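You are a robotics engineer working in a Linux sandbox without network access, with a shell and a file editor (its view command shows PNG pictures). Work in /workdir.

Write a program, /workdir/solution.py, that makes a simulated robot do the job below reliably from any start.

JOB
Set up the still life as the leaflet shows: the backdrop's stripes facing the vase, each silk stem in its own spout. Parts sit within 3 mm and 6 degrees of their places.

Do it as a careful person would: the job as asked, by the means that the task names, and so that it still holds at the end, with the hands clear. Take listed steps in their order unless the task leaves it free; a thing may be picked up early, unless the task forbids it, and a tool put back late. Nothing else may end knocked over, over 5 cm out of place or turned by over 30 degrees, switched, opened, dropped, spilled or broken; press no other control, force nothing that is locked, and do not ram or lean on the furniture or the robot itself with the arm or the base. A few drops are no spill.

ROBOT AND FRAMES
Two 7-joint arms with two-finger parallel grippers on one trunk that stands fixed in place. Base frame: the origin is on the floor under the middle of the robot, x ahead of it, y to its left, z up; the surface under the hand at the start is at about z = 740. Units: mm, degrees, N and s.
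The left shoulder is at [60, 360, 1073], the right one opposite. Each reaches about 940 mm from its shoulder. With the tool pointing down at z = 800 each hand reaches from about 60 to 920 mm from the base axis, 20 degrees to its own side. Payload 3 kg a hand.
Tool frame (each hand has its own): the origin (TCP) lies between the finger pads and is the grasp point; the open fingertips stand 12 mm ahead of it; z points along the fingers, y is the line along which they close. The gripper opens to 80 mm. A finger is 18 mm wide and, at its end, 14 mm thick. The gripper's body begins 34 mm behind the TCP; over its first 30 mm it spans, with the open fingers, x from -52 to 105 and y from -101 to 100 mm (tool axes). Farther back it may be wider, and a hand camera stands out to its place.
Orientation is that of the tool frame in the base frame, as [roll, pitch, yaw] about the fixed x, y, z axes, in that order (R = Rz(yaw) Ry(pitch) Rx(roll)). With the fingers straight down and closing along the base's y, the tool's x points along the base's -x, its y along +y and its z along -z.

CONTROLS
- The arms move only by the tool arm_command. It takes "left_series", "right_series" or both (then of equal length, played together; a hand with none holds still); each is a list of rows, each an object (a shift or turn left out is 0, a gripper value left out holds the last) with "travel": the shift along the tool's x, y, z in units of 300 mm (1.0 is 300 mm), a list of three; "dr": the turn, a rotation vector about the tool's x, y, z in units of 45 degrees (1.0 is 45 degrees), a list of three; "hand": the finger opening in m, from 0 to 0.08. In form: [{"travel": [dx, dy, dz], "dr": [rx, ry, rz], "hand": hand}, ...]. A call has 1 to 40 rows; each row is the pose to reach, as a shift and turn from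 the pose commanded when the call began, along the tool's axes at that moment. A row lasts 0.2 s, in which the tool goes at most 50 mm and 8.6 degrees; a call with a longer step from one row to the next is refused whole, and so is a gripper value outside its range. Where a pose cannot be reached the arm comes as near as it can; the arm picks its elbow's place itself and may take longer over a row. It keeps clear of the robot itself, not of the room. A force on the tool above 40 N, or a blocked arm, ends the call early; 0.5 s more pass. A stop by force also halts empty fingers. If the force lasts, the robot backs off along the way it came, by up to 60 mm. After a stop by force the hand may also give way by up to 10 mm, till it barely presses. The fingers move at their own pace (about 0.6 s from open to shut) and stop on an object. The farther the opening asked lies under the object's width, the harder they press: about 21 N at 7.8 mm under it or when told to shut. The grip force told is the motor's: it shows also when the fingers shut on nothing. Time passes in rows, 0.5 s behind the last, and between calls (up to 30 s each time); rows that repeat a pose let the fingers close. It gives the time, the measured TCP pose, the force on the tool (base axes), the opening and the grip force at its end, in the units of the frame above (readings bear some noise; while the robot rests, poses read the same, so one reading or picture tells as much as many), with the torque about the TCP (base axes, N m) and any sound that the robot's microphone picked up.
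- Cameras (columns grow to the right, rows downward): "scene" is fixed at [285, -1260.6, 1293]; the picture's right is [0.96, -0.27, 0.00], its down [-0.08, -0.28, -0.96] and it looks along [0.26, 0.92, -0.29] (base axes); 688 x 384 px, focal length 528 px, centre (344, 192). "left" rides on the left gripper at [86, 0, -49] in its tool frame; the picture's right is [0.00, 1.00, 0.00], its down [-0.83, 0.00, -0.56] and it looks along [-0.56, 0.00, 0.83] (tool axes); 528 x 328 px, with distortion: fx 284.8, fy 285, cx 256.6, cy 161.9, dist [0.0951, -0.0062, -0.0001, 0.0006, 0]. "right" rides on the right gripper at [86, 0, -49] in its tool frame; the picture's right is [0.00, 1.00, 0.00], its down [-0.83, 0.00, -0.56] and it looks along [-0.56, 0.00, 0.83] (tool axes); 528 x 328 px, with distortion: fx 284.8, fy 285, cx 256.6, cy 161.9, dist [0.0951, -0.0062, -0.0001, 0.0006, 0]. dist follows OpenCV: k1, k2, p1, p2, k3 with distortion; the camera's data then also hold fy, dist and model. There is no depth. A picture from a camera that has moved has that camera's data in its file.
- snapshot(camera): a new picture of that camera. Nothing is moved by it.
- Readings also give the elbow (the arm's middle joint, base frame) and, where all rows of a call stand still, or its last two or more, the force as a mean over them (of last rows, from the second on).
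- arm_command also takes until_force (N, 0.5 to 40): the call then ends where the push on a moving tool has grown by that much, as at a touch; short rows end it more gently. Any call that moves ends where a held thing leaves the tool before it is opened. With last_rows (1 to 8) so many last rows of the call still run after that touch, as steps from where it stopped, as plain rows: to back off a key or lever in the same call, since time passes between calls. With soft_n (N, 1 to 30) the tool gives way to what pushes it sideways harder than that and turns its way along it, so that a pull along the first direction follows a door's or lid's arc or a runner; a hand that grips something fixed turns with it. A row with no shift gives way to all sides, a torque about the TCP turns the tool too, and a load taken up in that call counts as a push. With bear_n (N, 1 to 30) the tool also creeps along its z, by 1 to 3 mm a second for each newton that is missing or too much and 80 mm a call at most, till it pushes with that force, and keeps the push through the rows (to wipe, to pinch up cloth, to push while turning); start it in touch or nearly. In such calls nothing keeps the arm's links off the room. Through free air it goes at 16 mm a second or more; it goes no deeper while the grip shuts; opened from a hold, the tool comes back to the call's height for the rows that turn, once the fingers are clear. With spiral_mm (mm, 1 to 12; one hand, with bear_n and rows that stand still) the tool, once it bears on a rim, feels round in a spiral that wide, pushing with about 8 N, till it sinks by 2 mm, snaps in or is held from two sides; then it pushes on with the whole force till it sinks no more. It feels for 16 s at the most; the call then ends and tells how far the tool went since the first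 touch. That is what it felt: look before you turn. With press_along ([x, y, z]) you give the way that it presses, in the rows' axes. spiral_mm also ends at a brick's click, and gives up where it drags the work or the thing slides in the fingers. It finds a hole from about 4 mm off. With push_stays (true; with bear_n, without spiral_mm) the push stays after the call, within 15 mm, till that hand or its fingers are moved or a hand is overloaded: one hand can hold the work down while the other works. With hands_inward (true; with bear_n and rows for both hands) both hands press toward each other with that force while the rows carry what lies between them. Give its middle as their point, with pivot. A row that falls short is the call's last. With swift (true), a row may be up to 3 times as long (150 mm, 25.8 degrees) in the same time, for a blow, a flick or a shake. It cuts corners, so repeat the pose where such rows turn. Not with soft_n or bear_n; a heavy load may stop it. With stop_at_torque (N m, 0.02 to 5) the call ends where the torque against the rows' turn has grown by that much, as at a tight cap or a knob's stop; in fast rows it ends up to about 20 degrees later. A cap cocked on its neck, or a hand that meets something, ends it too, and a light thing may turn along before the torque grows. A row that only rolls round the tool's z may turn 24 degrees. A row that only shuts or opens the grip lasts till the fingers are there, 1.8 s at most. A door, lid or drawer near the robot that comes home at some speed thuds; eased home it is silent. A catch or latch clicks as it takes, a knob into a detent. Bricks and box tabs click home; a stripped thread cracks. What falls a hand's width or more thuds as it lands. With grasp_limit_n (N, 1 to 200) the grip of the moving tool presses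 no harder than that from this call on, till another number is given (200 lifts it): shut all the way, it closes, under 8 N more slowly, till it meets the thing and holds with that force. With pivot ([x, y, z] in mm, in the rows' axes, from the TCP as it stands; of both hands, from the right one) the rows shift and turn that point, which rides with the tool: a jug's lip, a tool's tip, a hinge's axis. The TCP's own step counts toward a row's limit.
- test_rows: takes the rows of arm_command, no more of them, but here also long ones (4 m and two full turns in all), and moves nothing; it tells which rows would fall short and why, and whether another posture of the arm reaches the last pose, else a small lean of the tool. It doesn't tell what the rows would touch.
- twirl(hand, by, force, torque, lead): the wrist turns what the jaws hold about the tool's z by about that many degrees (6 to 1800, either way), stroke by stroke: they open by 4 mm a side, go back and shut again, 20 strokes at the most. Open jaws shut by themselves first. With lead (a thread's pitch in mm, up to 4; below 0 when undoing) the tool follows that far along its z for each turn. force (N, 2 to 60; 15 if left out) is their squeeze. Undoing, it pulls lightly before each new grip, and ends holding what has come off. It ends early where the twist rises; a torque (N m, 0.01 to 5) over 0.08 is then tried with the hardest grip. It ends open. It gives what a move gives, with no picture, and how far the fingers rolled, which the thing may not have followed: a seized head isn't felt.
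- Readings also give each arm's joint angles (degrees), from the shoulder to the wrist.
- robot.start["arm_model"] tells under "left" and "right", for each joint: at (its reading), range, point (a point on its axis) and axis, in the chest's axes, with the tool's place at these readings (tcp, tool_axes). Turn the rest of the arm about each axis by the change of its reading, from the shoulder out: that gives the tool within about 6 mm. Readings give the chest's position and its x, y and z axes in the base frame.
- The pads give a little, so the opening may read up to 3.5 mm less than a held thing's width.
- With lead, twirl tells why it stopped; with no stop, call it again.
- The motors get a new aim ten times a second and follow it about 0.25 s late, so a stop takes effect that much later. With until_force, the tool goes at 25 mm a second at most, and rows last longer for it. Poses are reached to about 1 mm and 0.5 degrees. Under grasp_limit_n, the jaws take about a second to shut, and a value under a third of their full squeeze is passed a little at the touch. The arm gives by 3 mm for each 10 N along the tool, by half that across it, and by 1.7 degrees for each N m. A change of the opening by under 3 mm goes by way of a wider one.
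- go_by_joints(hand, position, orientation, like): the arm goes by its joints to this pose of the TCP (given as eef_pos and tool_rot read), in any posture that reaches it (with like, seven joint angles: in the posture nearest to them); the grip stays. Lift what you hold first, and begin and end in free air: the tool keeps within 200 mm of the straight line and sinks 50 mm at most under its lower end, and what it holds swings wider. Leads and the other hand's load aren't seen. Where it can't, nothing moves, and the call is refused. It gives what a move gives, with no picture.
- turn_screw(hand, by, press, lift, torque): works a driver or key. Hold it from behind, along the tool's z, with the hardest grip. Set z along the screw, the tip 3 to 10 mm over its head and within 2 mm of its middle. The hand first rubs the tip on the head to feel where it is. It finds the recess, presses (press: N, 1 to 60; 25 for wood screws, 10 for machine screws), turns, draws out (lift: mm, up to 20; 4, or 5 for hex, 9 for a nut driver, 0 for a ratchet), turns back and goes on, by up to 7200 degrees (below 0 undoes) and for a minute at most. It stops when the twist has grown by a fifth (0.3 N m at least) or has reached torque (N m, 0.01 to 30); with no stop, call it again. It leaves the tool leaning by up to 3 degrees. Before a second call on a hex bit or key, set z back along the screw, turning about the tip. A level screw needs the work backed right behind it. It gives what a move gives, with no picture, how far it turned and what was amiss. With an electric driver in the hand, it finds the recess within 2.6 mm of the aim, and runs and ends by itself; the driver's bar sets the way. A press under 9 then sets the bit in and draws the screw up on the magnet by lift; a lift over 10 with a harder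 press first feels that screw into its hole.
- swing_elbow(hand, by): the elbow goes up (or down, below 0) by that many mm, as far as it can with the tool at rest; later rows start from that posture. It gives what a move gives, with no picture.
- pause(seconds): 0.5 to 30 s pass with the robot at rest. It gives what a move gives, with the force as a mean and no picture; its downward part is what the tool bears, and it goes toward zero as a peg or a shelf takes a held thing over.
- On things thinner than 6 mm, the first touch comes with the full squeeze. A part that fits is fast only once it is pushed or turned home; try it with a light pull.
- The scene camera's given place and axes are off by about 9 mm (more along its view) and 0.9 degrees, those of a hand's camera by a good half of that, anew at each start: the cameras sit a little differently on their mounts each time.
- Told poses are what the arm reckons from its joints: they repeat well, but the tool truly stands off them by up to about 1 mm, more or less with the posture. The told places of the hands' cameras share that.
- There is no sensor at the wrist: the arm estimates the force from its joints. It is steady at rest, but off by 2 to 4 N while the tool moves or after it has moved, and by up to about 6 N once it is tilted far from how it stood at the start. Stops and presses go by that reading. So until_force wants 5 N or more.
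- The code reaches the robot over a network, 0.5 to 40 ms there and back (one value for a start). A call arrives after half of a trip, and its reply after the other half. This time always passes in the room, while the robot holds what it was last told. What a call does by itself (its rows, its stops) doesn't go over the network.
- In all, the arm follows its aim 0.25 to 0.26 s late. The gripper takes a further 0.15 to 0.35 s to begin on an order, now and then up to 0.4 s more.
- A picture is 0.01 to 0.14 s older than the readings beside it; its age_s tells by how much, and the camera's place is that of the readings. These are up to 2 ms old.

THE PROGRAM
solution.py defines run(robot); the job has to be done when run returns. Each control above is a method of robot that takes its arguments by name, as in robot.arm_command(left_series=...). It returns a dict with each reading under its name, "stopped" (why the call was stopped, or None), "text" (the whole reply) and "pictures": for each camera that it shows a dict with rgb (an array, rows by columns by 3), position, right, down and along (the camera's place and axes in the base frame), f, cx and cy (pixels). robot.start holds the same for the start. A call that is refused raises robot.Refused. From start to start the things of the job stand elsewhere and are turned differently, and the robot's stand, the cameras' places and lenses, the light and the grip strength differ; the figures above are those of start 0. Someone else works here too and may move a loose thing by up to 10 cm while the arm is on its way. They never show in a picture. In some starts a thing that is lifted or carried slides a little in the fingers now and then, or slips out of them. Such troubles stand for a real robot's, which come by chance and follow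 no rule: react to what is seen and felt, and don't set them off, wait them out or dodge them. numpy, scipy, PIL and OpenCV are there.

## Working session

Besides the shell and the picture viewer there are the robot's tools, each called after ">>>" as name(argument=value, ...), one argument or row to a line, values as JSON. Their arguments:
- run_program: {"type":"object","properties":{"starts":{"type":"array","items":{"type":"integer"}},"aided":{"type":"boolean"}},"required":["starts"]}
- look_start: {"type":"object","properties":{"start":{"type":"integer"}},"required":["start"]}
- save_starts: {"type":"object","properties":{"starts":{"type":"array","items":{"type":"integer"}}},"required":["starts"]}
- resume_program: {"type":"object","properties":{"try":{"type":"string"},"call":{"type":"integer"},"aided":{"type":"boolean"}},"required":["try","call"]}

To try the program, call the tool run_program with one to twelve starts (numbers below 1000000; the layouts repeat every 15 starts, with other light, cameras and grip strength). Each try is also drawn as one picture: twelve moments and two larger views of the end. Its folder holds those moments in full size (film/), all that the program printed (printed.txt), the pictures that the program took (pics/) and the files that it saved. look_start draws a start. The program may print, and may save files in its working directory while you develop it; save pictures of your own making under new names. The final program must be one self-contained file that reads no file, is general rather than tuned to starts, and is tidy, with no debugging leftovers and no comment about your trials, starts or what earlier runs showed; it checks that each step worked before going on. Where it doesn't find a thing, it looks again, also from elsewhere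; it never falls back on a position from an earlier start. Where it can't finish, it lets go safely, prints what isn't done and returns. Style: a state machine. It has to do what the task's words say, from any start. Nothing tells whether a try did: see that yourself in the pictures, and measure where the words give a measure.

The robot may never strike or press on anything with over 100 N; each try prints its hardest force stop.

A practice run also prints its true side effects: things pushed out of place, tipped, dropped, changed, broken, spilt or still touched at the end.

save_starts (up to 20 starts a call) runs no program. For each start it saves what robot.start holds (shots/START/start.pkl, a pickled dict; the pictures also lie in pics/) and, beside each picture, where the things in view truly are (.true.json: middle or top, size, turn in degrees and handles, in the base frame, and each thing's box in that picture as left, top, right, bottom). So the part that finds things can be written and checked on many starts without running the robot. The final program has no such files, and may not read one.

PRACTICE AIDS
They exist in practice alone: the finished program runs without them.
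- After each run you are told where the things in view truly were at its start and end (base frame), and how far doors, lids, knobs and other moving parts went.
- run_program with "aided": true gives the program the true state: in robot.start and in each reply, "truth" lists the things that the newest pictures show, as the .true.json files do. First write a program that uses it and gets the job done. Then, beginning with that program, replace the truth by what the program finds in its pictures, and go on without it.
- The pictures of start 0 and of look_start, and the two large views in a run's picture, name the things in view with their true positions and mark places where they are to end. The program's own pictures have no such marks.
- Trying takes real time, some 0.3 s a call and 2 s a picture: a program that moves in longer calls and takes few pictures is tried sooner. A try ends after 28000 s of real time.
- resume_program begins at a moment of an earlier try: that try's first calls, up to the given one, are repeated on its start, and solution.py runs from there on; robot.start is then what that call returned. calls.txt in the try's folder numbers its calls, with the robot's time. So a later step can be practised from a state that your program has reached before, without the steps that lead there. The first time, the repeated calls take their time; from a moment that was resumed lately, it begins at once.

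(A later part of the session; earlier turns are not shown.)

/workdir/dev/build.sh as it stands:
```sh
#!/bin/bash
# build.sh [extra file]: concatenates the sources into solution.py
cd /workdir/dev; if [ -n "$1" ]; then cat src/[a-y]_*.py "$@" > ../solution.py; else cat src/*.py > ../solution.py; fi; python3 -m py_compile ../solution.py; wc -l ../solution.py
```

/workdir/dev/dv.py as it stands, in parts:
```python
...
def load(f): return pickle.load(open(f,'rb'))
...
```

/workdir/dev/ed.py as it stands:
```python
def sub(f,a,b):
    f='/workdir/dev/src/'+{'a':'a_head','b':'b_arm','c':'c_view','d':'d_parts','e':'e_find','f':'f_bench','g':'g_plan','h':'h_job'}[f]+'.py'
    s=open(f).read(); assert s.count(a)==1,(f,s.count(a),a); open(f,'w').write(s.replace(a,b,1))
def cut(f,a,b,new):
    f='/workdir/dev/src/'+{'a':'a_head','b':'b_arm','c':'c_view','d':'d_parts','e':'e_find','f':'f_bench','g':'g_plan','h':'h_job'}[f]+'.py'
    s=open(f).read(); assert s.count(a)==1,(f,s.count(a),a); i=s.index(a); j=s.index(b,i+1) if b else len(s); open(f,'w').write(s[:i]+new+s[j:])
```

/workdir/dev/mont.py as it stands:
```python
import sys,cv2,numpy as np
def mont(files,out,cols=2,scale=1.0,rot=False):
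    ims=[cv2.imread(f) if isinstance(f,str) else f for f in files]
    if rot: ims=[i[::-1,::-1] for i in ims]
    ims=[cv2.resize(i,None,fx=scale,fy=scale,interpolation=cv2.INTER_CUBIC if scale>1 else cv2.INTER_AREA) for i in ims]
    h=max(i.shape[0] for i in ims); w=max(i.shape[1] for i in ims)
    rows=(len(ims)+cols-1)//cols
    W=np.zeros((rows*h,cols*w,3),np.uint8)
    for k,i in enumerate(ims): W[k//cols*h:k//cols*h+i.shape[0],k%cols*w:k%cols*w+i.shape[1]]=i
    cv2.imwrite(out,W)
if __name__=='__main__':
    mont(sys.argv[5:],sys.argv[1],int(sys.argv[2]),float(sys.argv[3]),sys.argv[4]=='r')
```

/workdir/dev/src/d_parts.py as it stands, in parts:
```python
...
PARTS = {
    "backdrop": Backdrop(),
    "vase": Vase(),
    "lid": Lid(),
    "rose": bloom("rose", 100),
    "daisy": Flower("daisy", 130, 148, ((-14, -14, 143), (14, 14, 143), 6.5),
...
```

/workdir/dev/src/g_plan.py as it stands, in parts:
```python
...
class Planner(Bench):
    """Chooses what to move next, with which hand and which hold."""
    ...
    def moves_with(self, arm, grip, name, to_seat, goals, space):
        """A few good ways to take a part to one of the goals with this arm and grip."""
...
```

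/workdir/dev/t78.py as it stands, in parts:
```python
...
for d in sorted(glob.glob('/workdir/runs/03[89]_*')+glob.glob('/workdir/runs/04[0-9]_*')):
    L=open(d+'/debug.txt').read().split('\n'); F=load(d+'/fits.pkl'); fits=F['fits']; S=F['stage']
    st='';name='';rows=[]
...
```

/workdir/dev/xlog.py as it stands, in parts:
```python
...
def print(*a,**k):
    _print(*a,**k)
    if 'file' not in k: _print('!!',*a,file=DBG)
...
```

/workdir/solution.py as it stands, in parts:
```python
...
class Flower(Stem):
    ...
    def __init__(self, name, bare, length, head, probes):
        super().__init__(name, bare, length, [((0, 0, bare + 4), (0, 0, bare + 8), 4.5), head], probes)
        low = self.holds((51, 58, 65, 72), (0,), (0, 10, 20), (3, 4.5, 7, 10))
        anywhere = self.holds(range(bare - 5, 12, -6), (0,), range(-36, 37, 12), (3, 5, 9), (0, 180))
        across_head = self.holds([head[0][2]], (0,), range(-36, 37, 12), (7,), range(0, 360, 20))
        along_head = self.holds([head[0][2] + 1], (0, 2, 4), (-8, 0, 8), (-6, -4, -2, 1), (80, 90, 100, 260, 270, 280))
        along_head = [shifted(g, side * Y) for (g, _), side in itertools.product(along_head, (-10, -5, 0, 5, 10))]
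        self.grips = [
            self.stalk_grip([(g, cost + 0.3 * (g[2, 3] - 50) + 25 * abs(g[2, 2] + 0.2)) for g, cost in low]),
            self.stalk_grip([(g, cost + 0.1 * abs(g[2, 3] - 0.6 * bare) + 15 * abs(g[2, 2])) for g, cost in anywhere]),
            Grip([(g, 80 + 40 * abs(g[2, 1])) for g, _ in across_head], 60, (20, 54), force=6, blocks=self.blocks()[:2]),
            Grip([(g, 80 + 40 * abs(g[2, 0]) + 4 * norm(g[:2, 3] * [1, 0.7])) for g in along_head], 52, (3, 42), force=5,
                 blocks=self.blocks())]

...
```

```bash
cd /workdir/dev; cat > t80.py <<'E'
from dv import *
import sys,pickle
class FakeRobot:
    def __init__(s,k): s.start=load(f'/workdir/shots/{k}/start.pkl')
def go(run,state,k,name):
    st=pickle.load(open(f'/workdir/runs/{run}/state{state}.pkl','rb'))
    r=FakeRobot(k); r.start['arm_model']=st['model']
    b=Planner(r); b.stage,b.leaflet,b.places=st['stage'],st['leaflet'],st['places']; b.searching=False
    goals,space=b.goals(name,False),b.space(without=name)
    for gi,grip in enumerate(PARTS[name].grips):
        for arm in b.arms.values():
            ms=b.moves_with(arm,grip,name,False,goals,space)
            print(run,gi,arm.name,[ (round(m.cost),m.hold[:3,3].round().tolist()) for m in ms[:3]],flush=True)
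go('040_start468','411',3,'poppy')
import glob
print(sorted(glob.glob('/workdir/runs/040_start470/state*'))[:2])
s=sorted(glob.glob('/workdir/runs/040_start470/state*'))[0].split('state')[-1][:-4]
go('040_start470',s,5,'poppy')
E
python3 t80.py
```

```text
040_start468 0 left []
040_start468 0 right []
040_start468 1 left []
040_start468 1 right []
040_start468 2 left [(198, [-5.0, 0.0, 144.0]), (227, [-5.0, 0.0, 144.0]), (228, [-5.0, 0.0, 144.0])]
040_start468 2 right []
040_start468 3 left [(207, [-11.0, 10.0, 145.0]), (210, [-14.0, 10.0, 145.0]), (211, [-11.0, 10.0, 145.0])]
040_start468 3 right []
['/workdir/runs/040_start470/state068.pkl', '/workdir/runs/040_start470/state099.pkl']
040_start470 0 left []
040_start470 0 right []
040_start470 1 left []
040_start470 1 right [(170, [-6.0, 0.0, 113.0]), (198, [-2.0, 0.0, 111.0]), (211, [-6.0, 0.0, 107.0])]
040_start470 2 left []
040_start470 2 right [(206, [-4.0, 0.0, 145.0]), (195, [-5.0, 0.0, 144.0]), (217, [-4.0, 0.0, 145.0])]
040_start470 3 left [(337, [-18.0, -1.0, 146.0]), (339, [-16.0, -1.0, 145.0]), (340, [-16.0, -6.0, 145.0])]
040_start470 3 right [(202, [-11.0, -10.0, 145.0]), (202, [-11.0, -10.0, 145.0]), (207, [-11.0, -11.0, 145.0])]
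```

```bash
cd /workdir/dev; cat > /tmp/e90.py <<'E'
from ed import *
sub('d','for g, _ in across_head], 60, (20, 54), force=6','for g, _ in across_head], 60, (8, 54), force=6')
E
PYTHONPATH=. python3 /tmp/e90.py; ./build.sh; cp ../solution.py final_041.py; grep -n "open(\|pickle\|truth\|debug" ../solution.py; head -30 ../solution.py
```

```text
2341 ../solution.py
"""Sets up the still life in the leaflet's order: backdrop, vase, lid, rose, daisy, poppy, sprig, fern.

Units are mm, degrees and N. A pose is a 4 x 4 matrix in the base frame.
"""
import contextlib
import copy
import itertools

import cv2
import numpy as np
from scipy.ndimage import map_coordinates
from scipy.spatial.distance import cdist
from scipy.spatial.transform import Rotation

X, Y, Z = np.eye(3)
HANDS = ("left", "right")


class Trouble(Exception):
    """A step did not work out."""


class Barred(Trouble):
    """The robot would not make a move."""


# ---------------------------------------------------------------- geometry

def norm(v):
    return np.linalg.norm(v, axis=-1)
```

>>> run_program(
  starts=[1020,1021,1022,1023,1024,1025,1026,1027,1028,1029,1032,1033],
)

```text
start 1020: the program ran to its end; ended at 827 s after 512 calls; force stops 0; side effects: none; picture: runs/041_start1020/film.png
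truly, at the start (base frame, mm): striped backdrop middle [605.0, 315.0, 877.0], turned 0.0 degrees; flat vase middle [483.0, -76.0, 796.0], turned 134.0 degrees; five spout lid middle [530.0, -335.0, 776.0], turned -21.0 degrees; silk fern middle [665.0, 200.0, 835.0], turned -90.0 degrees; silk daisy middle [433.0, 67.0, 754.0], turned 86.0 degrees; silk rose middle [448.0, 132.0, 759.0], turned 4.0 degrees; silk poppy middle [823.0, 125.0, 753.0], turned 149.0 degrees; silk leaf sprig middle [544.0, 200.0, 834.0], turned -90.0 degrees; still life board middle [605.0, -25.0, 766.0], turned -90.0 degrees; still life stage middle [655.0, -25.0, 771.0], turned -90.0 degrees
truly, at the end (base frame, mm): striped backdrop middle [713.0, -24.0, 893.0], turned -90.0 degrees; flat vase middle [633.0, -24.0, 812.0], turned 90.0 degrees; five spout lid middle [633.0, -25.0, 871.0], turned 91.0 degrees; silk fern middle [632.0, 52.0, 928.0], turned -87.0 degrees; silk daisy middle [633.0, 16.0, 935.0], turned 97.0 degrees; silk rose middle [636.0, -25.0, 934.0], turned 4.0 degrees; silk poppy middle [635.0, -67.0, 938.0], turned 124.0 degrees; silk leaf sprig middle [634.0, -101.0, 927.0], turned -92.0 degrees
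The still life is set up.

start 1021: the program ran to its end; ended at 763 s after 541 calls; force stops 0; side effects: sl rose on the floor; picture: runs/041_start1021/film.png
truly, at the start (base frame, mm): striped backdrop middle [605.0, 265.0, 877.0], turned 0.0 degrees; flat vase middle [675.0, -320.0, 796.0], turned 78.0 degrees; five spout lid middle [463.0, -157.0, 776.0], turned -139.0 degrees; silk fern middle [665.0, 150.0, 835.0], turned -90.0 degrees; silk daisy middle [452.0, 45.0, 761.0], turned -65.0 degrees; silk rose middle [474.0, 87.0, 759.0], turned 101.0 degrees; silk poppy middle [606.0, -89.0, 778.0], turned -12.0 degrees; silk leaf sprig middle [544.0, 150.0, 834.0], turned -90.0 degrees; still life stage middle [655.0, -75.0, 771.0], turned -90.0 degrees; still life board middle [605.0, -75.0, 766.0], turned -90.0 degrees
truly, at the end (base frame, mm): striped backdrop middle [713.0, -75.0, 893.0], turned -90.0 degrees; flat vase middle [632.0, -76.0, 812.0], turned 89.0 degrees; five spout lid middle [633.0, -76.0, 871.0], turned -91.0 degrees; silk fern middle [665.0, 150.0, 835.0], turned -90.0 degrees; silk daisy middle [489.0, 11.0, 826.0], turned 83.0 degrees; silk rose middle [484.0, -355.0, 67.0], turned 38.0 degrees; silk poppy middle [505.0, -331.0, 764.0], turned -92.0 degrees; silk leaf sprig middle [544.0, 150.0, 834.0], turned -90.0 degrees
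the daisy is not where it should be
examine: the right arm was stopped on its way: stopped (right hand): the held thing left the tool; the commanded pose is now the measured one
the rose is not where it should be
Not in place: rose, daisy, poppy, sprig, fern

start 1022: the program ran to its end; ended at 884 s after 564 calls; force stops 0; side effects: none; picture: runs/041_start1022/film.png
truly, at the start (base frame, mm): striped backdrop middle [705.0, 365.0, 877.0], turned 0.0 degrees; flat vase middle [769.0, -263.0, 796.0], turned 178.0 degrees; five spout lid middle [544.0, -181.0, 776.0], turned -120.0 degrees; silk fern middle [765.0, 250.0, 835.0], turned -90.0 degrees; silk daisy middle [569.0, 177.0, 759.0], turned -36.0 degrees; silk rose middle [587.0, 3.0, 765.0], turned -141.0 degrees; silk poppy middle [587.0, 74.0, 758.0], turned -179.0 degrees; silk leaf sprig middle [644.0, 250.0, 834.0], turned -90.0 degrees; still life stage middle [755.0, 25.0, 771.0], turned -90.0 degrees; still life board middle [705.0, 25.0, 766.0], turned -90.0 degrees
truly, at the end (base frame, mm): striped backdrop middle [813.0, 24.0, 893.0], turned -90.0 degrees; flat vase middle [733.0, 25.0, 812.0], turned 90.0 degrees; five spout lid middle [734.0, 25.0, 871.0], turned 91.0 degrees; silk fern middle [733.0, 102.0, 928.0], turned -89.0 degrees; silk daisy middle [733.0, 66.0, 936.0], turned 158.0 degrees; silk rose middle [736.0, 26.0, 934.0], turned -10.0 degrees; silk poppy middle [734.0, -18.0, 937.0], turned -3.0 degrees; silk leaf sprig middle [735.0, -51.0, 927.0], turned -90.0 degrees
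the fern is not where it should be
the fern is not where it should be
The still life is set up.

start 1023: the program ran to its end; ended at 1175 s after 732 calls; force stops 0; side effects: none; picture: runs/041_start1023/film.png
truly, at the start (base frame, mm): striped backdrop middle [605.0, 365.0, 877.0], turned 0.0 degrees; flat vase middle [651.0, -301.0, 796.0], turned 97.0 degrees; five spout lid middle [488.0, -308.0, 776.0], turned -138.0 degrees; silk fern middle [665.0, 250.0, 835.0], turned -90.0 degrees; silk daisy middle [432.0, 173.0, 754.0], turned 110.0 degrees; silk rose middle [783.0, 209.0, 757.0], turned -31.0 degrees; silk poppy middle [610.0, 288.0, 766.0], turned -63.0 degrees; silk leaf sprig middle [544.0, 250.0, 834.0], turned -90.0 degrees; still life stage middle [655.0, 25.0, 771.0], turned -90.0 degrees; flower leaflet middle [912.0, -243.0, 873.0], turned -91.0 degrees; still life board middle [605.0, 25.0, 766.0], turned -90.0 degrees
truly, at the end (base frame, mm): striped backdrop middle [713.0, 25.0, 893.0], turned -90.0 degrees; flat vase middle [633.0, 24.0, 812.0], turned 90.0 degrees; five spout lid middle [633.0, 23.0, 871.0], turned 92.0 degrees; silk fern middle [631.0, 100.0, 928.0], turned -87.0 degrees; silk daisy middle [631.0, 65.0, 935.0], turned 107.0 degrees; silk rose middle [631.0, 24.0, 934.0], turned 140.0 degrees; silk poppy middle [633.0, -20.0, 937.0], turned 6.0 degrees; silk leaf sprig middle [635.0, -53.0, 927.0], turned -88.0 degrees
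align: the daisy is not to be made out in the hand
grasp: the poppy does not come along: stopped in row 3 (left hand): the held thing left the tool; the commanded pose is now the measured one
The still life is set up.

start 1024: the program ran to its end; ended at 961 s after 575 calls; force stops 0; side effects: none; picture: runs/041_start1024/film.png
truly, at the start (base frame, mm): striped backdrop middle [605.0, 415.0, 877.0], turned 0.0 degrees; flat vase middle [476.0, -116.0, 796.0], turned 132.0 degrees; five spout lid middle [499.0, -245.0, 776.0], turned -159.0 degrees; silk fern middle [665.0, 300.0, 835.0], turned -90.0 degrees; silk daisy middle [686.0, 497.0, 753.0], turned 89.0 degrees; silk rose middle [474.0, 199.0, 759.0], turned 107.0 degrees; silk poppy middle [755.0, 367.0, 759.0], turned -171.0 degrees; silk leaf sprig middle [544.0, 300.0, 834.0], turned -90.0 degrees; still life board middle [605.0, 75.0, 766.0], turned -90.0 degrees; still life stage middle [655.0, 75.0, 771.0], turned -90.0 degrees
truly, at the end (base frame, mm): striped backdrop middle [713.0, 74.0, 893.0], turned -90.0 degrees; flat vase middle [634.0, 74.0, 812.0], turned 89.0 degrees; five spout lid middle [634.0, 74.0, 871.0], turned 90.0 degrees; silk fern middle [635.0, 151.0, 928.0], turned -91.0 degrees; silk daisy middle [634.0, 116.0, 935.0], turned 27.0 degrees; silk rose middle [636.0, 71.0, 934.0], turned -4.0 degrees; silk poppy middle [633.0, 31.0, 937.0], turned -12.0 degrees; silk leaf sprig middle [634.0, -2.0, 926.0], turned -87.0 degrees
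The still life is set up.

start 1025: the program ran to its end; ended at 979 s after 601 calls; force stops 0; side effects: none; picture: runs/041_start1025/film.png
truly, at the start (base frame, mm): striped backdrop middle [655.0, 265.0, 877.0], turned 0.0 degrees; flat vase middle [504.0, -232.0, 796.0], turned 19.0 degrees; five spout lid middle [469.0, -124.0, 771.0], turned -68.0 degrees; silk fern middle [715.0, 150.0, 835.0], turned -90.0 degrees; silk daisy middle [487.0, 6.0, 759.0], turned 179.0 degrees; silk rose middle [581.0, 0.0, 765.0], turned 71.0 degrees; silk poppy middle [848.0, -22.0, 759.0], turned -12.0 degrees; silk leaf sprig middle [594.0, 150.0, 834.0], turned -90.0 degrees; still life stage middle [705.0, -75.0, 771.0], turned -90.0 degrees
truly, at the end (base frame, mm): striped backdrop middle [763.0, -74.0, 893.0], turned -90.0 degrees; flat vase middle [684.0, -74.0, 812.0], turned 91.0 degrees; five spout lid middle [684.0, -73.0, 871.0], turned 91.0 degrees; silk fern middle [683.0, 4.0, 928.0], turned -85.0 degrees; silk daisy middle [684.0, -32.0, 935.0], turned -158.0 degrees; silk rose middle [681.0, -77.0, 934.0], turned 13.0 degrees; silk poppy middle [686.0, -115.0, 938.0], turned 132.0 degrees; silk leaf sprig middle [685.0, -149.0, 927.0], turned -87.0 degrees
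The still life is set up.

start 1026: the program ran to its end; ended at 1079 s after 654 calls; force stops 0; side effects: none; picture: runs/041_start1026/film.png
truly, at the start (base frame, mm): striped backdrop middle [555.0, 415.0, 877.0], turned 0.0 degrees; flat vase middle [613.0, -291.0, 796.0], turned 86.0 degrees; five spout lid middle [432.0, -243.0, 776.0], turned -118.0 degrees; silk fern middle [615.0, 300.0, 835.0], turned -90.0 degrees; silk daisy middle [397.0, 97.0, 759.0], turned -47.0 degrees; silk rose middle [647.0, 371.0, 819.0], turned -174.0 degrees; silk poppy middle [389.0, 143.0, 759.0], turned 60.0 degrees; silk leaf sprig middle [494.0, 300.0, 834.0], turned -90.0 degrees; still life stage middle [605.0, 75.0, 771.0], turned -90.0 degrees; still life board middle [555.0, 75.0, 766.0], turned -90.0 degrees; flower leaflet middle [881.0, -176.0, 873.0], turned -91.0 degrees
truly, at the end (base frame, mm): striped backdrop middle [663.0, 75.0, 893.0], turned -90.0 degrees; flat vase middle [583.0, 74.0, 812.0], turned 91.0 degrees; five spout lid middle [584.0, 74.0, 871.0], turned -87.0 degrees; silk fern middle [580.0, 151.0, 928.0], turned -88.0 degrees; silk daisy middle [582.0, 115.0, 935.0], turned -124.0 degrees; silk rose middle [587.0, 71.0, 934.0], turned 74.0 degrees; silk poppy middle [585.0, 31.0, 937.0], turned 24.0 degrees; silk leaf sprig middle [587.0, -2.0, 927.0], turned -89.0 degrees
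grasp: the lid does not come along: stopped in row 6 (right hand): the held thing left the tool; the commanded pose is now the measured one
the lid is not where it should be
insert: the sprig does not go in
The still life is set up.

start 1027: the program ran to its end; ended at 813 s after 519 calls; force stops 0; side effects: none; picture: runs/041_start1027/film.png
truly, at the start (base frame, mm): striped backdrop middle [605.0, 365.0, 877.0], turned 0.0 degrees; flat vase middle [508.0, -35.0, 796.0], turned 168.0 degrees; five spout lid middle [565.0, -283.0, 776.0], turned -55.0 degrees; silk fern middle [665.0, 250.0, 835.0], turned -90.0 degrees; silk daisy middle [521.0, 318.0, 826.0], turned -12.0 degrees; silk rose middle [529.0, 131.0, 765.0], turned 90.0 degrees; silk poppy middle [819.0, 161.0, 753.0], turned 42.0 degrees; silk leaf sprig middle [544.0, 250.0, 833.0], turned -93.0 degrees; still life stage middle [655.0, 25.0, 771.0], turned -90.0 degrees; still life board middle [605.0, 25.0, 766.0], turned -90.0 degrees
truly, at the end (base frame, mm): striped backdrop middle [713.0, 25.0, 893.0], turned -90.0 degrees; flat vase middle [633.0, 26.0, 812.0], turned 90.0 degrees; five spout lid middle [633.0, 25.0, 871.0], turned 90.0 degrees; silk fern middle [633.0, 102.0, 928.0], turned -91.0 degrees; silk daisy middle [633.0, 67.0, 935.0], turned 12.0 degrees; silk rose middle [630.0, 22.0, 934.0], turned 5.0 degrees; silk poppy middle [634.0, -17.0, 938.0], turned 93.0 degrees; silk leaf sprig middle [633.0, -51.0, 927.0], turned -88.0 degrees
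The still life is set up.

start 1028: the program ran to its end; ended at 985 s after 611 calls; force stops 0; side effects: none; picture: runs/041_start1028/film.png
truly, at the start (base frame, mm): striped backdrop middle [605.0, 215.0, 877.0], turned 0.0 degrees; flat vase middle [742.0, -362.0, 796.0], turned -121.0 degrees; five spout lid middle [797.0, -224.0, 768.0], turned 89.0 degrees; silk fern middle [665.0, 100.0, 835.0], turned -90.0 degrees; silk daisy middle [425.0, -26.0, 753.0], turned 94.0 degrees; silk rose middle [829.0, 158.0, 751.0], turned 60.0 degrees; silk poppy middle [527.0, -142.0, 772.0], turned 142.0 degrees; silk leaf sprig middle [544.0, 100.0, 834.0], turned -90.0 degrees; still life stage middle [655.0, -125.0, 771.0], turned -90.0 degrees; still life board middle [605.0, -125.0, 766.0], turned -90.0 degrees; flower leaflet middle [947.0, -367.0, 873.0], turned -85.0 degrees
truly, at the end (base frame, mm): striped backdrop middle [713.0, -126.0, 893.0], turned -90.0 degrees; flat vase middle [633.0, -124.0, 812.0], turned -88.0 degrees; five spout lid middle [633.0, -124.0, 871.0], turned 91.0 degrees; silk fern middle [632.0, -47.0, 928.0], turned -89.0 degrees; silk daisy middle [632.0, -83.0, 935.0], turned 85.0 degrees; silk rose middle [631.0, -122.0, 934.0], turned 129.0 degrees; silk poppy middle [633.0, -166.0, 938.0], turned -18.0 degrees; silk leaf sprig middle [635.0, -200.0, 927.0], turned -87.0 degrees
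the poppy has turned in the fingers
the poppy is not where it should be
The still life is set up.

start 1029: the program ran to its end; ended at 1274 s after 776 calls; force stops 0; side effects: none; picture: runs/041_start1029/film.png
truly, at the start (base frame, mm): striped backdrop middle [705.0, 265.0, 877.0], turned 0.0 degrees; flat vase middle [624.0, -122.0, 796.0], turned 84.0 degrees; five spout lid middle [723.0, -298.0, 776.0], turned 142.0 degrees; silk fern middle [765.0, 150.0, 835.0], turned -90.0 degrees; silk daisy middle [555.0, -52.0, 762.0], turned -67.0 degrees; silk rose middle [887.0, 81.0, 758.0], turned 166.0 degrees; silk poppy middle [576.0, 57.0, 762.0], turned 7.0 degrees; silk leaf sprig middle [644.0, 150.0, 834.0], turned -90.0 degrees
truly, at the end (base frame, mm): striped backdrop middle [813.0, -76.0, 893.0], turned -90.0 degrees; flat vase middle [733.0, -75.0, 812.0], turned 90.0 degrees; five spout lid middle [733.0, -75.0, 871.0], turned 89.0 degrees; silk fern middle [733.0, 2.0, 928.0], turned 90.0 degrees; silk daisy middle [733.0, -34.0, 935.0], turned -168.0 degrees; silk rose middle [729.0, -77.0, 934.0], turned 47.0 degrees; silk poppy middle [731.0, -118.0, 937.0], turned -13.0 degrees; silk leaf sprig middle [732.0, -151.0, 926.0], turned -88.0 degrees
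The still life is set up.

start 1032: the program ran to its end; ended at 1392 s after 854 calls; force stops 0; side effects: none; picture: runs/041_start1032/film.png
truly, at the start (base frame, mm): striped backdrop middle [705.0, 364.0, 877.0], turned 0.0 degrees; flat vase middle [725.0, -300.0, 796.0], turned 95.0 degrees; five spout lid middle [623.0, 14.0, 776.0], turned 71.0 degrees; silk fern middle [765.0, 250.0, 835.0], turned -90.0 degrees; silk daisy middle [831.0, 284.0, 759.0], turned 77.0 degrees; silk rose middle [576.0, 149.0, 759.0], turned 168.0 degrees; silk poppy middle [691.0, 400.0, 815.0], turned 36.0 degrees; silk leaf sprig middle [644.0, 250.0, 834.0], turned -90.0 degrees; still life board middle [705.0, 25.0, 766.0], turned -90.0 degrees; still life stage middle [755.0, 25.0, 771.0], turned -90.0 degrees
truly, at the end (base frame, mm): striped backdrop middle [813.0, 24.0, 893.0], turned -90.0 degrees; flat vase middle [733.0, 25.0, 812.0], turned 89.0 degrees; five spout lid middle [733.0, 25.0, 871.0], turned 88.0 degrees; silk fern middle [735.0, 102.0, 928.0], turned -91.0 degrees; silk daisy middle [734.0, 66.0, 935.0], turned 113.0 degrees; silk rose middle [730.0, 27.0, 934.0], turned 3.0 degrees; silk poppy middle [732.0, -17.0, 938.0], turned 131.0 degrees; silk leaf sprig middle [731.0, -51.0, 927.0], turned -91.0 degrees
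The still life is set up.

start 1033: the program ran to its end; ended at 1100 s after 670 calls; force stops 0; side effects: none; picture: runs/041_start1033/film.png
truly, at the start (base frame, mm): striped backdrop middle [655.0, 315.0, 877.0], turned 0.0 degrees; flat vase middle [752.0, -376.0, 796.0], turned -151.0 degrees; five spout lid middle [582.0, -186.0, 776.0], turned -105.0 degrees; silk fern middle [715.0, 200.0, 835.0], turned -90.0 degrees; silk daisy middle [561.0, -33.0, 765.0], turned -141.0 degrees; silk rose middle [520.0, 113.0, 758.0], turned 104.0 degrees; silk poppy middle [661.0, 388.0, 753.0], turned -74.0 degrees; silk leaf sprig middle [594.0, 200.0, 834.0], turned -90.0 degrees; still life stage middle [705.0, -25.0, 771.0], turned -90.0 degrees; still life board middle [655.0, -25.0, 766.0], turned -90.0 degrees
truly, at the end (base frame, mm): striped backdrop middle [763.0, -26.0, 893.0], turned -90.0 degrees; flat vase middle [684.0, -26.0, 812.0], turned -91.0 degrees; five spout lid middle [683.0, -27.0, 871.0], turned -91.0 degrees; silk fern middle [685.0, 50.0, 928.0], turned -89.0 degrees; silk daisy middle [684.0, 14.0, 936.0], turned 116.0 degrees; silk rose middle [682.0, -27.0, 934.0], turned 3.0 degrees; silk poppy middle [683.0, -69.0, 938.0], turned 113.0 degrees; silk leaf sprig middle [682.0, -103.0, 927.0], turned -91.0 degrees
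the vase is not where it should be
insert: the vase does not go in
align: the rose does not come in line
the fern is not where it should be
insert: the fern does not go in
The still life is set up.
```

View /workdir/runs/041_start1021/film.png

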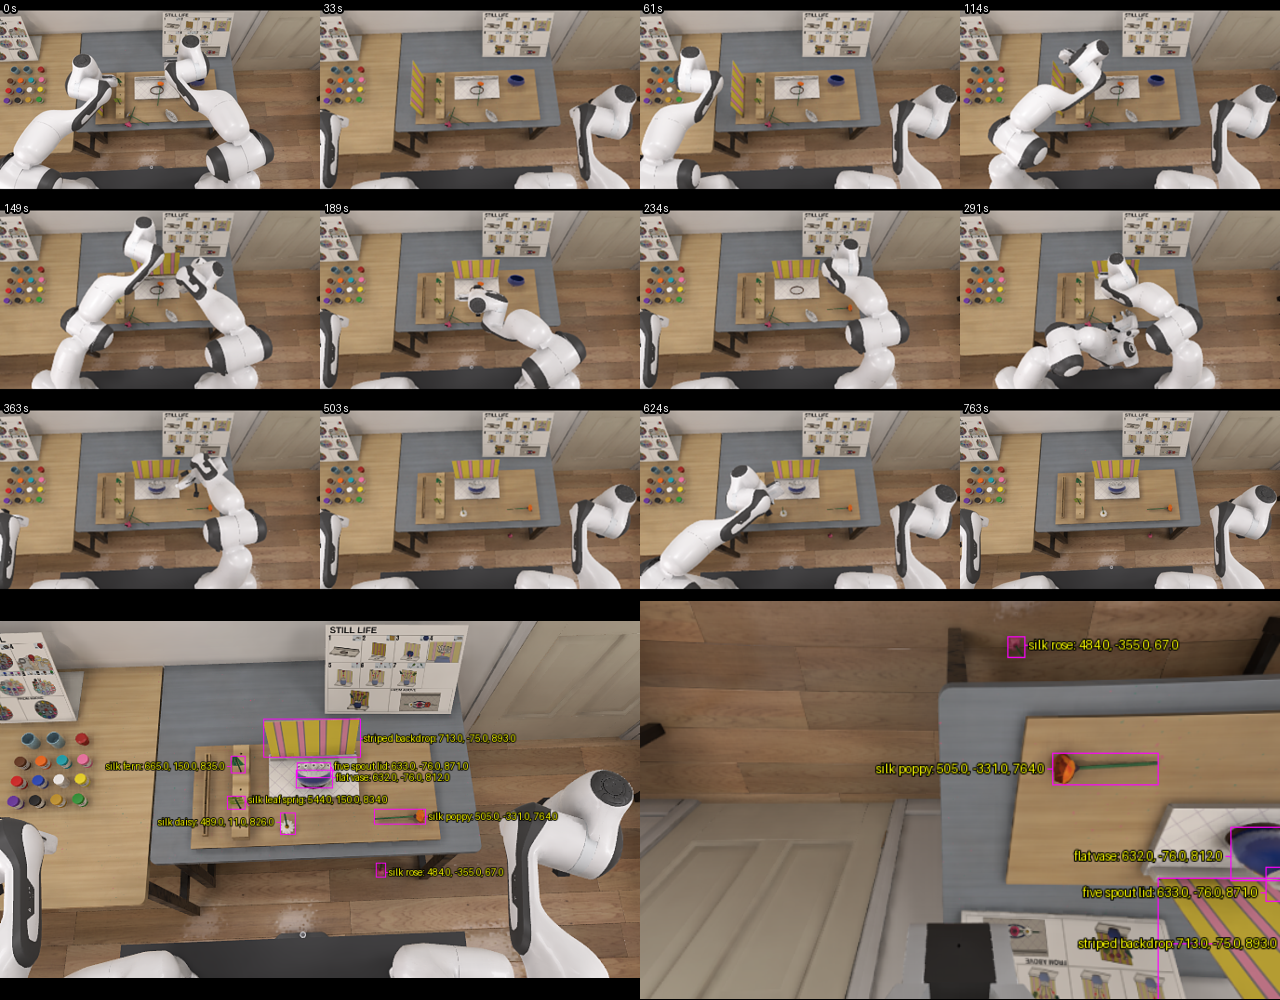

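```bash
cd /workdir/runs/041_start1021; ls; ls pics | wc -l; head -5 calls.txt | cut -c1-400; grep -n "left the tool" calls.txt | cut -c1-400
```

```text
calls.txt
film
film.png
pics
printed.txt
solution.py
294
1 1.9 s go_by_joints
2 3.8 s go_by_joints
3 4.8 s pause
4 4.8 s snapshot
5 8.0 s go_by_joints
```

```bash
cd /workdir/runs/041_start1021; sed -n 235,300p calls.txt | paste - - - - ; ls pics | sed -n 1,300p | grep png | tr '\n' ' '; ls film
```

```text
235 364.2 s pause	236 364.2 s snapshot	237 370.5 s go_by_joints	238 371.4 s go_by_joints
239 372.4 s pause	240 372.4 s snapshot	241 376.9 s go_by_joints	242 377.9 s pause
243 377.9 s snapshot	244 380.6 s arm_command	245 383.8 s go_by_joints	246 384.8 s pause
247 384.8 s snapshot	248 386.2 s arm_command	249 388.8 s arm_command	250 390.7 s arm_command
251 392.4 s arm_command	252 393.8 s go_by_joints	253 394.8 s arm_command	254 395.5 s arm_command
255 397.4 s arm_command	256 399.1 s arm_command	257 401.2 s go_by_joints	258 402.2 s pause
259 402.2 s snapshot	260 405.4 s go_by_joints	261 406.4 s pause	262 406.4 s snapshot
263 408.7 s go_by_joints	264 410.6 s go_by_joints	265 411.6 s pause	266 411.6 s snapshot
267 414.9 s go_by_joints	268 415.9 s pause	269 415.9 s snapshot	270 418.1 s go_by_joints
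271 420.2 s go_by_joints	272 421.2 s pause	273 421.2 s snapshot	274 425.3 s go_by_joints
275 426.3 s pause	276 426.3 s snapshot	277 427.6 s go_by_joints	278 430.6 s go_by_joints
279 431.6 s pause	280 431.6 s snapshot	281 433.5 s arm_command	282 435.2 s go_by_joints
283 436.4 s go_by_joints	284 437.5 s pause	285 437.5 s snapshot	286 438.9 s arm_command
287 441.2 s arm_command	288 443.1 s arm_command	289 444.9 s arm_command	290 446.4 s go_by_joints
291 447.2 s go_by_joints	292 449.2 s pause	293 450.2 s go_by_joints	294 452.9 s go_by_joints
295 454.9 s go_by_joints	296 455.9 s pause	297 455.9 s snapshot	298 459.2 s go_by_joints
299 460.2 s pause	300 460.2 s snapshot		
000_left.png 000_right.png 000_scene.png 004_right.png 009_left.png 013_left.png 016_left.png 021_left.png 024_left.png 029_right.png 033_right.png 036_right.png 040_right.png 043_right.png 048_left.png 052_left.png 055_left.png 059_left.png 062_left.png 067_right.png 071_right.png 075_right.png 078_right.png 083_left.png 087_left.png 092_left.png 105_right.png 109_right.png 110_left.png 112_right.png 113_left.png 130_left.png 134_right.png 138_right.png 141_right.png 145_right.png 149_right.png 164_right.png 167_right.png 171_right.png 175_right.png 179_right.png 194_left.png 201_left.png 202_right.png 204_left.png 205_right.png 213_right.png 218_left.png 221_left.png 224_left.png 228_left.png 232_left.png 244_right.png 249_right.png 250_left.png 253_right.png 254_left.png 261_left.png 266_right.png 270_right.png 274_right.png 277_right.png 282_right.png 294_right.png 298_right.png 302_right.png 305_right.png 309_right.png 312_right.png 317_right.png 322_right.png 335_left.png 338_left.png 342_left.png 346_left.png 349_left.png 353_left.png 356_left.png 359_left.png 363_right.png 367_right.png 370_right.png 373_right.png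 378_left.png 381_left.png 384_left.png 387_left.png 390_left.png 394_right.png 397_right.png 401_right.png 404_right.png 408_left.png 411_left.png 414_left.png 417_left.png 420_left.png 425_right.png 428_right.png 431_right.png 434_right.png 438_left.png 441_left.png 444_left.png 447_left.png 451_left.png 455_right.png 458_right.png 461_right.png 464_right.png 468_left.png 471_left.png 474_left.png 478_left.png 481_left.png 485_right.png 489_right.png 492_right.png 495_right.png 499_left.png 502_left.png 506_left.png 509_left.png 512_left.png 516_right.png 520_right.png 523_right.png 526_right.png 530_left.png 534_left.png 537_left.png 540_left.png 543_left.png 547_right.png 550_right.png 553_right.png 556_right.png 560_left.png 563_left.png 567_left.png 570_left.png 573_left.png 577_right.png 581_right.png 584_right.png 587_right.png 00_0s.png
01_33s.png
02_61s.png
03_114s.png
04_149s.png
05_189s.png
06_234s.png
07_291s.png
08_363s.png
09_503s.png
10_624s.png
11_763s.png
```

```bash
cd /workdir; cat > solution.py <<'E'
def run(robot):
    s=robot.start
    print({k:v for k,v in s.items() if k not in ('pictures','arm_model','text')})
    print(s.get('text'))
    for k in range(3):
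        r=robot.snapshot(camera='scene'); print([ (t['name'],t['centre']) for t in r.get('truth',[]) if 'rose' in t['name']])
        r=robot.pause(seconds=0.5)
E
```

```text
(no output)
```

>>> resume_program(
  try="041_start1021",
  call=291,
  aided=true,
)

```text
start 1021: the program ran to its end; ended at 450 s after 6 calls; force stops 0; side effects: sl rose on the floor; picture: runs/042_start1021/film.png
truly, at the start (base frame, mm): striped backdrop middle [605.0, 265.0, 877.0], turned 0.0 degrees; flat vase middle [675.0, -320.0, 796.0], turned 78.0 degrees; five spout lid middle [463.0, -157.0, 776.0], turned -139.0 degrees; silk fern middle [665.0, 150.0, 835.0], turned -90.0 degrees; silk daisy middle [452.0, 45.0, 761.0], turned -65.0 degrees; silk rose middle [474.0, 87.0, 759.0], turned 101.0 degrees; silk poppy middle [606.0, -89.0, 778.0], turned -12.0 degrees; silk leaf sprig middle [544.0, 150.0, 834.0], turned -90.0 degrees; still life stage middle [655.0, -75.0, 771.0], turned -90.0 degrees; still life board middle [605.0, -75.0, 766.0], turned -90.0 degrees
truly, at the end (base frame, mm): striped backdrop middle [713.0, -75.0, 893.0], turned -90.0 degrees; flat vase middle [632.0, -76.0, 812.0], turned 89.0 degrees; five spout lid middle [633.0, -76.0, 871.0], turned -91.0 degrees; silk fern middle [665.0, 150.0, 835.0], turned -90.0 degrees; silk daisy middle [489.0, 11.0, 826.0], turned 83.0 degrees; silk rose middle [484.0, -355.0, 67.0], turned 38.0 degrees; silk poppy middle [505.0, -331.0, 764.0], turned -92.0 degrees; silk leaf sprig middle [544.0, 150.0, 834.0], turned -90.0 degrees; still life board middle [605.0, -75.0, 766.0], turned -90.0 degrees; still life stage middle [655.0, -75.0, 771.0], turned -90.0 degrees
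topped (right hand)': 'the held thing left the tool; the commanded pose is now the measured one', 'truth': [{'name': 'striped backdrop', 'centre': [713.0, -75.0, 893.0], 'size': [260.0, 3.0, 250.0], 'yaw': -90.0, 'tilt': 0, 'foot_top_z': [768.0, 1018.0]}, {'name': 'flat vase', 'centre': [632.0, -76.0, 812.0], 'size': [110.0, 56.0, 88.0], 'yaw': 89.0, 'tilt': 0, 'foot_top_z': [768.0, 856.0]}, {'name': 'five spout lid', 'centre': [633.0, -76.0, 871.0], 'size': [97.0, 46.0, 48.0], 'yaw': -91.0, 'tilt': 0, 'foot_top_z': [847.0, 895.0]}, {'name': 'silk fern', 'centre': [665.0, 150.0, 835.0], 'size': [46.0, 5.0, 158.0], 'yaw': -90.0, 'tilt': 0, 'foot_top_z': [756.0, 914.0]}, {'name': 'silk daisy', 'centre': [489.0, 11.0, 826.0], 'size': [48.0, 48.0, 148.0], 'yaw': 83.0, 'tilt': 179, 'foot_top_z': [751.0, 900.0]}, {'name': 'silk rose', 'centre': [588.0, -505.0, 71.0], 'size': [42.0, 42.0, 135.0], 'yaw': -151.0, 'tilt': 148, 'foot_top_z': [-1.0, 144.0]}, {'name': 'silk poppy', 'centre': [505.0, -331.0, 764.0], 'size': [41.0, 42.0, 153.0], 'yaw': -92.0, 'tilt': 83, 'foot_top_z': [734.0, 794.0]}, {'name': 'silk leaf sprig', 'centre': [544.0, 150.0, 834.0], 'size': [43.0, 5.0, 155.0], 'yaw': -90.0, 'tilt': 1, 'foot_top_z': [756.0, 911.0]}, {'name': 'still life board', 'centre': [605.0, -75.0, 766.0], 'size': [760.0, 340.0, 52.0], 'yaw': -90.0, 'tilt': 0, 'foot_top_z': [740.0, 792.0]}, {'name': 'still life stage', 'centre': [655.0, -75.0, 771.0], 'size': [280.0, 150.0, 38.0], 'yaw': -90.0, 'tilt': 0, 'foot_top_z': [752.0, 790.0]}]}
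time: 447.2
left_eef_pos: [339.8, 559.8, 1170.7]
left_tool_rot: [-180.0, 0.0, -179.7]
left_contact_force: [-0.2, 1.6, 0.4]
left_wrist_torque: [-0.13, 0.22, 0.06]
left_opening: 20.5
left_grasp_force: 0.0
left_joint angles: [-0.1, -44.9, -26.2, 139.5, -18.3, 82.6, -16.6]
left_elbow: [-110.0, 396.2, 1349.0]
right_eef_pos: [463.8, 86.3, 903.4]
right_tool_rot: [179.8, -8.4, -18.9]
right_contact_force: [1.0, -0.6, -0.3]
right_wrist_torque: [0.05, 0.17, 0.15]
right_opening: 0.0
right_grasp_force: 17.2
right_joint angles: [43.2, 20.9, 6.1, 117.7, -15.9, 39.6, -100.1]
right_elbow: [191.9, -224.1, 1339.0]
chest position: [-0.2, -0.6, 1072.9]
chest axes: [[1.0, 0.0, 0.0002], [0.0, 1.0, 0.0004], [-0.0002, -0.0004, 1.0]]
heard: thud, thud, thud
stopped (right hand): the held thing left the tool; the commanded pose is now the measured one
[('silk rose', [575.0, -505.0, 59.0])]
[('silk rose', [484.0, -355.0, 67.0])]
[('silk rose', [484.0, -355.0, 67.0])]
```

```bash
cd /workdir/runs; cp ../dev/final_041.py ../solution.py; for f in 0[23]*/debug.txt 040*/debug.txt; do grep -H "left the tool\|slipped out" $f | grep '!!' | sed 's#/debug.txt##; s/the commanded pose.*//' | cut -c1-150; done | grep -i "rose\|daisy\|poppy\|fern\|sprig\|on its way" | head -70
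```

```text
027_start243:!! carry: the left arm was stopped on its way: stopped (left hand): the held thing left the tool; 
027_start244:!! carry: the left arm was stopped on its way: stopped (left hand): the held thing left the tool; 
028_start257:!! carry: the right arm was stopped on its way: stopped (right hand): the held thing left the tool; 
028_start263:!! carry: the right arm was stopped on its way: stopped (right hand): the held thing left the tool; 
029_start257:!! carry: the left arm was stopped on its way: stopped (left hand): the held thing left the tool; 
030_start263:!! carry: the right arm was stopped on its way: stopped (right hand): the held thing left the tool; 
031_start269:!! carry: the right arm was stopped on its way: stopped (right hand): the held thing left the tool; 
031_start269:!! carry: the sprig has slipped out
031_start269:!! recover: the right arm was stopped on its way: stopped (right hand): the held thing left the tool; 
033_start286:!! examine: the right arm was stopped on its way: stopped (right hand): the held thing left the tool; 
033_start288:!! grasp: the poppy does not come along: stopped in row 3 (left hand): the held thing left the tool; 
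033_start324:!! align: the left arm was stopped on its way: stopped (right hand): the held thing left the tool; 
033_start339:!! carry: the left arm was stopped on its way: stopped (left hand): the held thing left the tool; 
034_start384:!! grasp: the rose does not come along: stopped in row 6 (left hand): the held thing left the tool; 
034_start384:!! carry: the rose has slipped out
035_start302:!! examine: the right arm was stopped on its way: stopped (right hand): the held thing left the tool; 
035_start305:!! grasp: the poppy does not come along: stopped in row 6 (right hand): the held thing left the tool; 
039_start414:!! grasp: the rose does not come along: stopped in row 6 (left hand): the held thing left the tool; 
039_start450:!! examine: the right arm was stopped on its way: stopped (right hand): the held thing left the tool; 
040_start468:!! grasp: the poppy does not come along: stopped in row 3 (left hand): the held thing left the tool; 
040_start468:!! carry: the poppy has slipped out
040_start468:!! recover: the left arm was stopped on its way: stopped (left hand): the held thing left the tool; 
040_start474:!! grasp: the rose does not come along: stopped in row 6 (left hand): the held thing left the tool; 
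040_start477:!! grasp: the poppy does not come along: stopped in row 6 (right hand): the held thing left the tool; 
```

```bash
cd /workdir/runs; for r in 027_start243 027_start244 028_start263 031_start269 033_start286 033_start339 035_start302 039_start450 038_start418 027_start242 040_start477; do echo "== $r"; n=$(grep -n "left the tool\|thud" $r/debug.txt | head -1 | cut -d: -f1); awk -v n=$n 'NR<=n && /^fetch/{l=$0} END{print l}' $r/debug.txt | cut -c1-130; sed -n "$((n-3)),$((n+1))p" $r/debug.txt | sed 's/  */ /g' | cut -c1-150; sed -n "$n,\$p" $r/debug.txt | grep -m1 "MOVED silk\|true silk\|MOVED five\|true five" | sed 's/  */ /g'; done
```

```text
== 027_start243
fetch #345 t524 r674 cpu39 poppy left ASIDE c161 o60 hold[ -4.6   0.  144. ] z[ 0.91  0.   -0.41]
 . #356 swing left to [ 36. 418. 108.] err0 extra-0.0 op22.3 
 . #357 swing left to [115. 560. 225.] err0 extra-0.0 op22.3 
 . #358 swing left to [151. 55. 276.] err3 extra+0.2 op0.0 
 . #359 swing left to [151. 55. 277.] err24 extra-0.1 DETOUR op0.0 stopped (left hand): the held thing left the tool; the commanded pose is now the me
!! carry: the left arm was stopped on its way: stopped (left hand): the held thing left the tool; the commanded pose is now the measured one
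 . true silk poppy [223.6 321.4 -15.2] -177.0 83
== 027_start244
fetch #313 t477 r637 cpu36 poppy left seat c198 o11 hold[-9.  0. 72.] z[1. 0. 0.]
 . #322 cmd left rows5 op3.8 F[0.5, 0.4, 0.6] M[-0.06, 0.15, -0.02] 
 . #323 cmd left rows6 op3.8 F[2.4, 2.4, -0.9] M[-0.3, 0.28, -0.11] 
carry #323 t496 r650 cpu36 poppy left seat c198 o11 hold[-8.8 -0.2 72. ] z[ 1. 0. -0.]
 . #324 swing left to [119. 628. 384.] err2 extra+0.6 op0.0 stopped (left hand): the held thing left the tool; the commanded pose is now the measured 
!! carry: the left arm was stopped on its way: stopped (left hand): the held thing left the tool; the commanded pose is now the measured one
 . true silk poppy [123. 329.1 -9.2] -150.0 78
== 028_start263
fetch #73 t106 r140 cpu14 lid right ASIDE c124 o20 hold[  0.1 -45.2  42.3] z[-0.61 -0.2  -0.76]
 . #82 cmd right rows6 op12.0 F[0.2, -1.6, -0.8] 
carry #82 t120 r159 cpu14 lid right ASIDE c124 o20 hold[ 0.5 -45.6 42.5] z[-0.61 -0.2 -0.76]
 . #83 swing right to [ 142. -100. 124.] err0 extra+0.0 op0.0 
 . #84 swing right to [ 125. -103. 115.] err38 extra+0.3 DETOUR op0.0 stopped (right hand): the held thing left the tool; the commanded pose is now th
!! carry: the right arm was stopped on its way: stopped (right hand): the held thing left the tool; the commanded pose is now the measured one
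 . true five spout lid [144.2 -15.5 1.7] 121.0 17
== 031_start269
fetch #317 t476 r597 cpu38 rose right seat c102 o11 hold[-4.9  0.  58.9] z[ 0.98  0.   -0.17]
 . #325 cmd right rows6 op4.0 F[0.0, 0.7, 0.1] 
carry #325 t488 r608 cpu38 rose right seat c102 o11 hold[-5.1 -0.1 59.3] z[ 0.99 -0. -0.17]
 . #326 swing right to [-127. -246. 53.] err0 extra-0.0 op4.0 
 . #327 swing right to [-128. -220. 63.] err2 extra+0.3 op0.0 stopped (right hand): the held thing left the tool; the commanded pose is now the measur
!! carry: the right arm was stopped on its way: stopped (right hand): the held thing left the tool; the commanded pose is now the measured one
 . true silk rose [-156.9 -233.9 -4.2] -40.0 82
== 033_start286
fetch #383 t578 r654 cpu49 daisy right seat c99 o11 hold[-4.9  0.  58.9] z[ 0.98  0.   -0.17]
examine #391 t592 r668 cpu49 
 . #392 swing right to [ 0. -264. 128.] err1 extra+0.0 op3.8 
 . #393 swing right to [ -27. -284. 188.] err2 extra+0.0 op0.0 
 . #394 swing right to [ -27. -284. 188.] err39 extra-0.0 DETOUR op0.0 stopped (right hand): the held thing left the tool; the commanded pose is now t
!! examine: the right arm was stopped on its way: stopped (right hand): the held thing left the tool; the commanded pose is now the measured one
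 . true silk daisy [ -31.9 -291.3 -3. ] 154.0 82
== 033_start339
fetch #74 t117 r137 cpu14 backdrop left seat c180 o22 hold[  0.  90. 234.] z[ 0.   -0.57 -0.82]
 . #82 cmd left rows6 op2.2 F[-1.0, -0.6, -1.1] 
examine #82 t135 r152 cpu14 
carry #82 t135 r152 cpu14 backdrop left seat c180 o22 hold[ -0.4 90.4 233.9] z[-0. -0.57 -0.82]
 . #83 swing left to [ 35. 274. 191.] err7 extra+0.3 op0.0 stopped (left hand): the held thing left the tool; the commanded pose is now the measured o
!! carry: the left arm was stopped on its way: stopped (left hand): the held thing left the tool; the commanded pose is now the measured one
== 035_start302
fetch #522 t777 r852 cpu62 poppy right seat c141 o11 hold[-2.   0.  51.3] z[ 0.98  0.   -0.17]
 . #531 cmd right rows6 op4.0 F[0.8, -0.2, 2.6] 
examine #531 t791 r865 cpu63 
 . #532 swing right to [-147. -219. 112.] err1 extra+0.1 op0.0 
 . #533 swing right to [-148. -218. 113.] err40 extra+0.1 DETOUR op0.0 stopped (right hand): the held thing left the tool; the commanded pose is now t
!! examine: the right arm was stopped on its way: stopped (right hand): the held thing left the tool; the commanded pose is now the measured one
 . true silk poppy [-155.9 -283.3 60.1] 42.0 177
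== 039_start450
fetch #250 t387 r422 cpu34 lid right seat c56 o21 hold[  0.6 -45.6  41.8] z[ 0.35  0.22 -0.91]
 . #255 cmd right rows4 op20.8 F[-0.2, 0.9, 0.7] 
 . #256 cmd right rows10 op20.8 F[0.1, 1.9, 0.5] 
 . #257 cmd right rows5 op12.2 F[-0.4, 1.7, 0.4] 
 . #258 cmd right rows6 op0.0 F[0.9, 0.5, 0.3] stopped in row 6 (right hand): the held thing left the tool 
!! grasp: the lid does not come along: stopped in row 6 (right hand): the held thing left the tool; the commanded pose is now the measured one
 . true five spout lid [-143.4 -311.3 8. ] -41.0 0
== 038_start418

== 027_start242

== 040_start477
fetch #465 t720 r724 cpu62 poppy right seat c72 o11 hold[-4.9  0.  65.9] z[ 0.98  0.   -0.17]
 . #470 cmd right rows4 op11.5 F[0.5, 0.0, -2.5] 
 . #471 cmd right rows9 op11.5 F[1.7, 0.1, -1.2] 
 . #472 cmd right rows5 op3.9 F[1.7, 0.1, -0.5] 
 . #473 cmd right rows6 op0.0 F[0.6, 0.5, 0.2] stopped in row 6 (right hand): the held thing left the tool 
!! grasp: the poppy does not come along: stopped in row 6 (right hand): the held thing left the tool; the commanded pose is now the measured one
 . true silk poppy [-140.7 -190.2 -5. ] -171.0 83sed: invalid option -- '3'
Usage: sed [OPTION]... {script-only-if-no-other-script} [input-file]...

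  -n, --quiet, --silent
                 suppress automatic printing of pattern space
      --debug
                 annotate program execution
  -e script, --expression=script
                 add the script to the commands to be executed
  -f script-file, --file=script-file
                 add the contents of script-file to the commands to be executed
  --follow-symlinks
                 follow symlinks when processing in place
  -i[SUFFIX], --in-place[=SUFFIX]
                 edit files in place (makes backup if SUFFIX supplied)
  -l N, --line-length=N
                 specify the desired line-wrap length for the 'l' command
  --posix
                 disable all GNU extensions.
  -E, -r, --regexp-extended
                 use extended regular expressions in the script
                 (for portability use POSIX -E).
  -s, --separate
                 consider files as separate rather than as a single,
                 continuous long stream.
      --sandbox
                 operate in sandbox mode (disable e/r/w commands).
  -u, --unbuffered
                 load minimal amounts of data from the input files and flush
                 the output buffers more often
  -z, --null-data
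                 separate lines by NUL characters
      --help     display this help and exit
      --version  output version information and exit

If no -e, --expression, -f, or --file option is given, then the first
non-option argument is taken as the sed script to interpret.  All
remaining arguments are names of input files; if no input files are
specified, then the standard input is read.

GNU sed home page: <https://www.gnu.org/software/sed/>.
General help using GNU software: <https://www.gnu.org/gethelp/>.
sed: -e expression #1, char 1: unknown command: ','
sed: invalid option -- '3'
Usage: sed [OPTION]... {script-only-if-no-other-script} [input-file]...

  -n, --quiet, --silent
                 suppress automatic printing of pattern space
      --debug
                 annotate program execution
  -e script, --expression=script
                 add the script to the commands to be executed
  -f script-file, --file=script-file
                 add the contents of script-file to the commands to be executed
  --follow-symlinks
                 follow symlinks when processing in place
  -i[SUFFIX], --in-place[=SUFFIX]
                 edit files in place (makes backup if SUFFIX supplied)
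  -l N, --line-length=N
                 specify the desired line-wrap length for the 'l' command
  --posix
                 disable all GNU extensions.
  -E, -r, --regexp-extended
                 use extended regular expressions in the script
                 (for portability use POSIX -E).
  -s, --separate
                 consider files as separate rather than as a single,
                 continuous long stream.
      --sandbox
                 operate in sandbox mode (disable e/r/w commands).
  -u, --unbuffered
                 load minimal amounts of data from the input files and flush
                 the output buffers more often
  -z, --null-data
                 separate lines by NUL characters
      --help     display this help and exit
      --version  output version information and exit

If no -e, --expression, -f, or --file option is given, then the first
non-option argument is taken as the sed script to interpret.  All
remaining arguments are names of input files; if no input files are
specified, then the standard input is read.

GNU sed home page: <https://www.gnu.org/software/sed/>.
General help using GNU software: <https://www.gnu.org/gethelp/>.
sed: -e expression #1, char 1: unknown command: ','
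```

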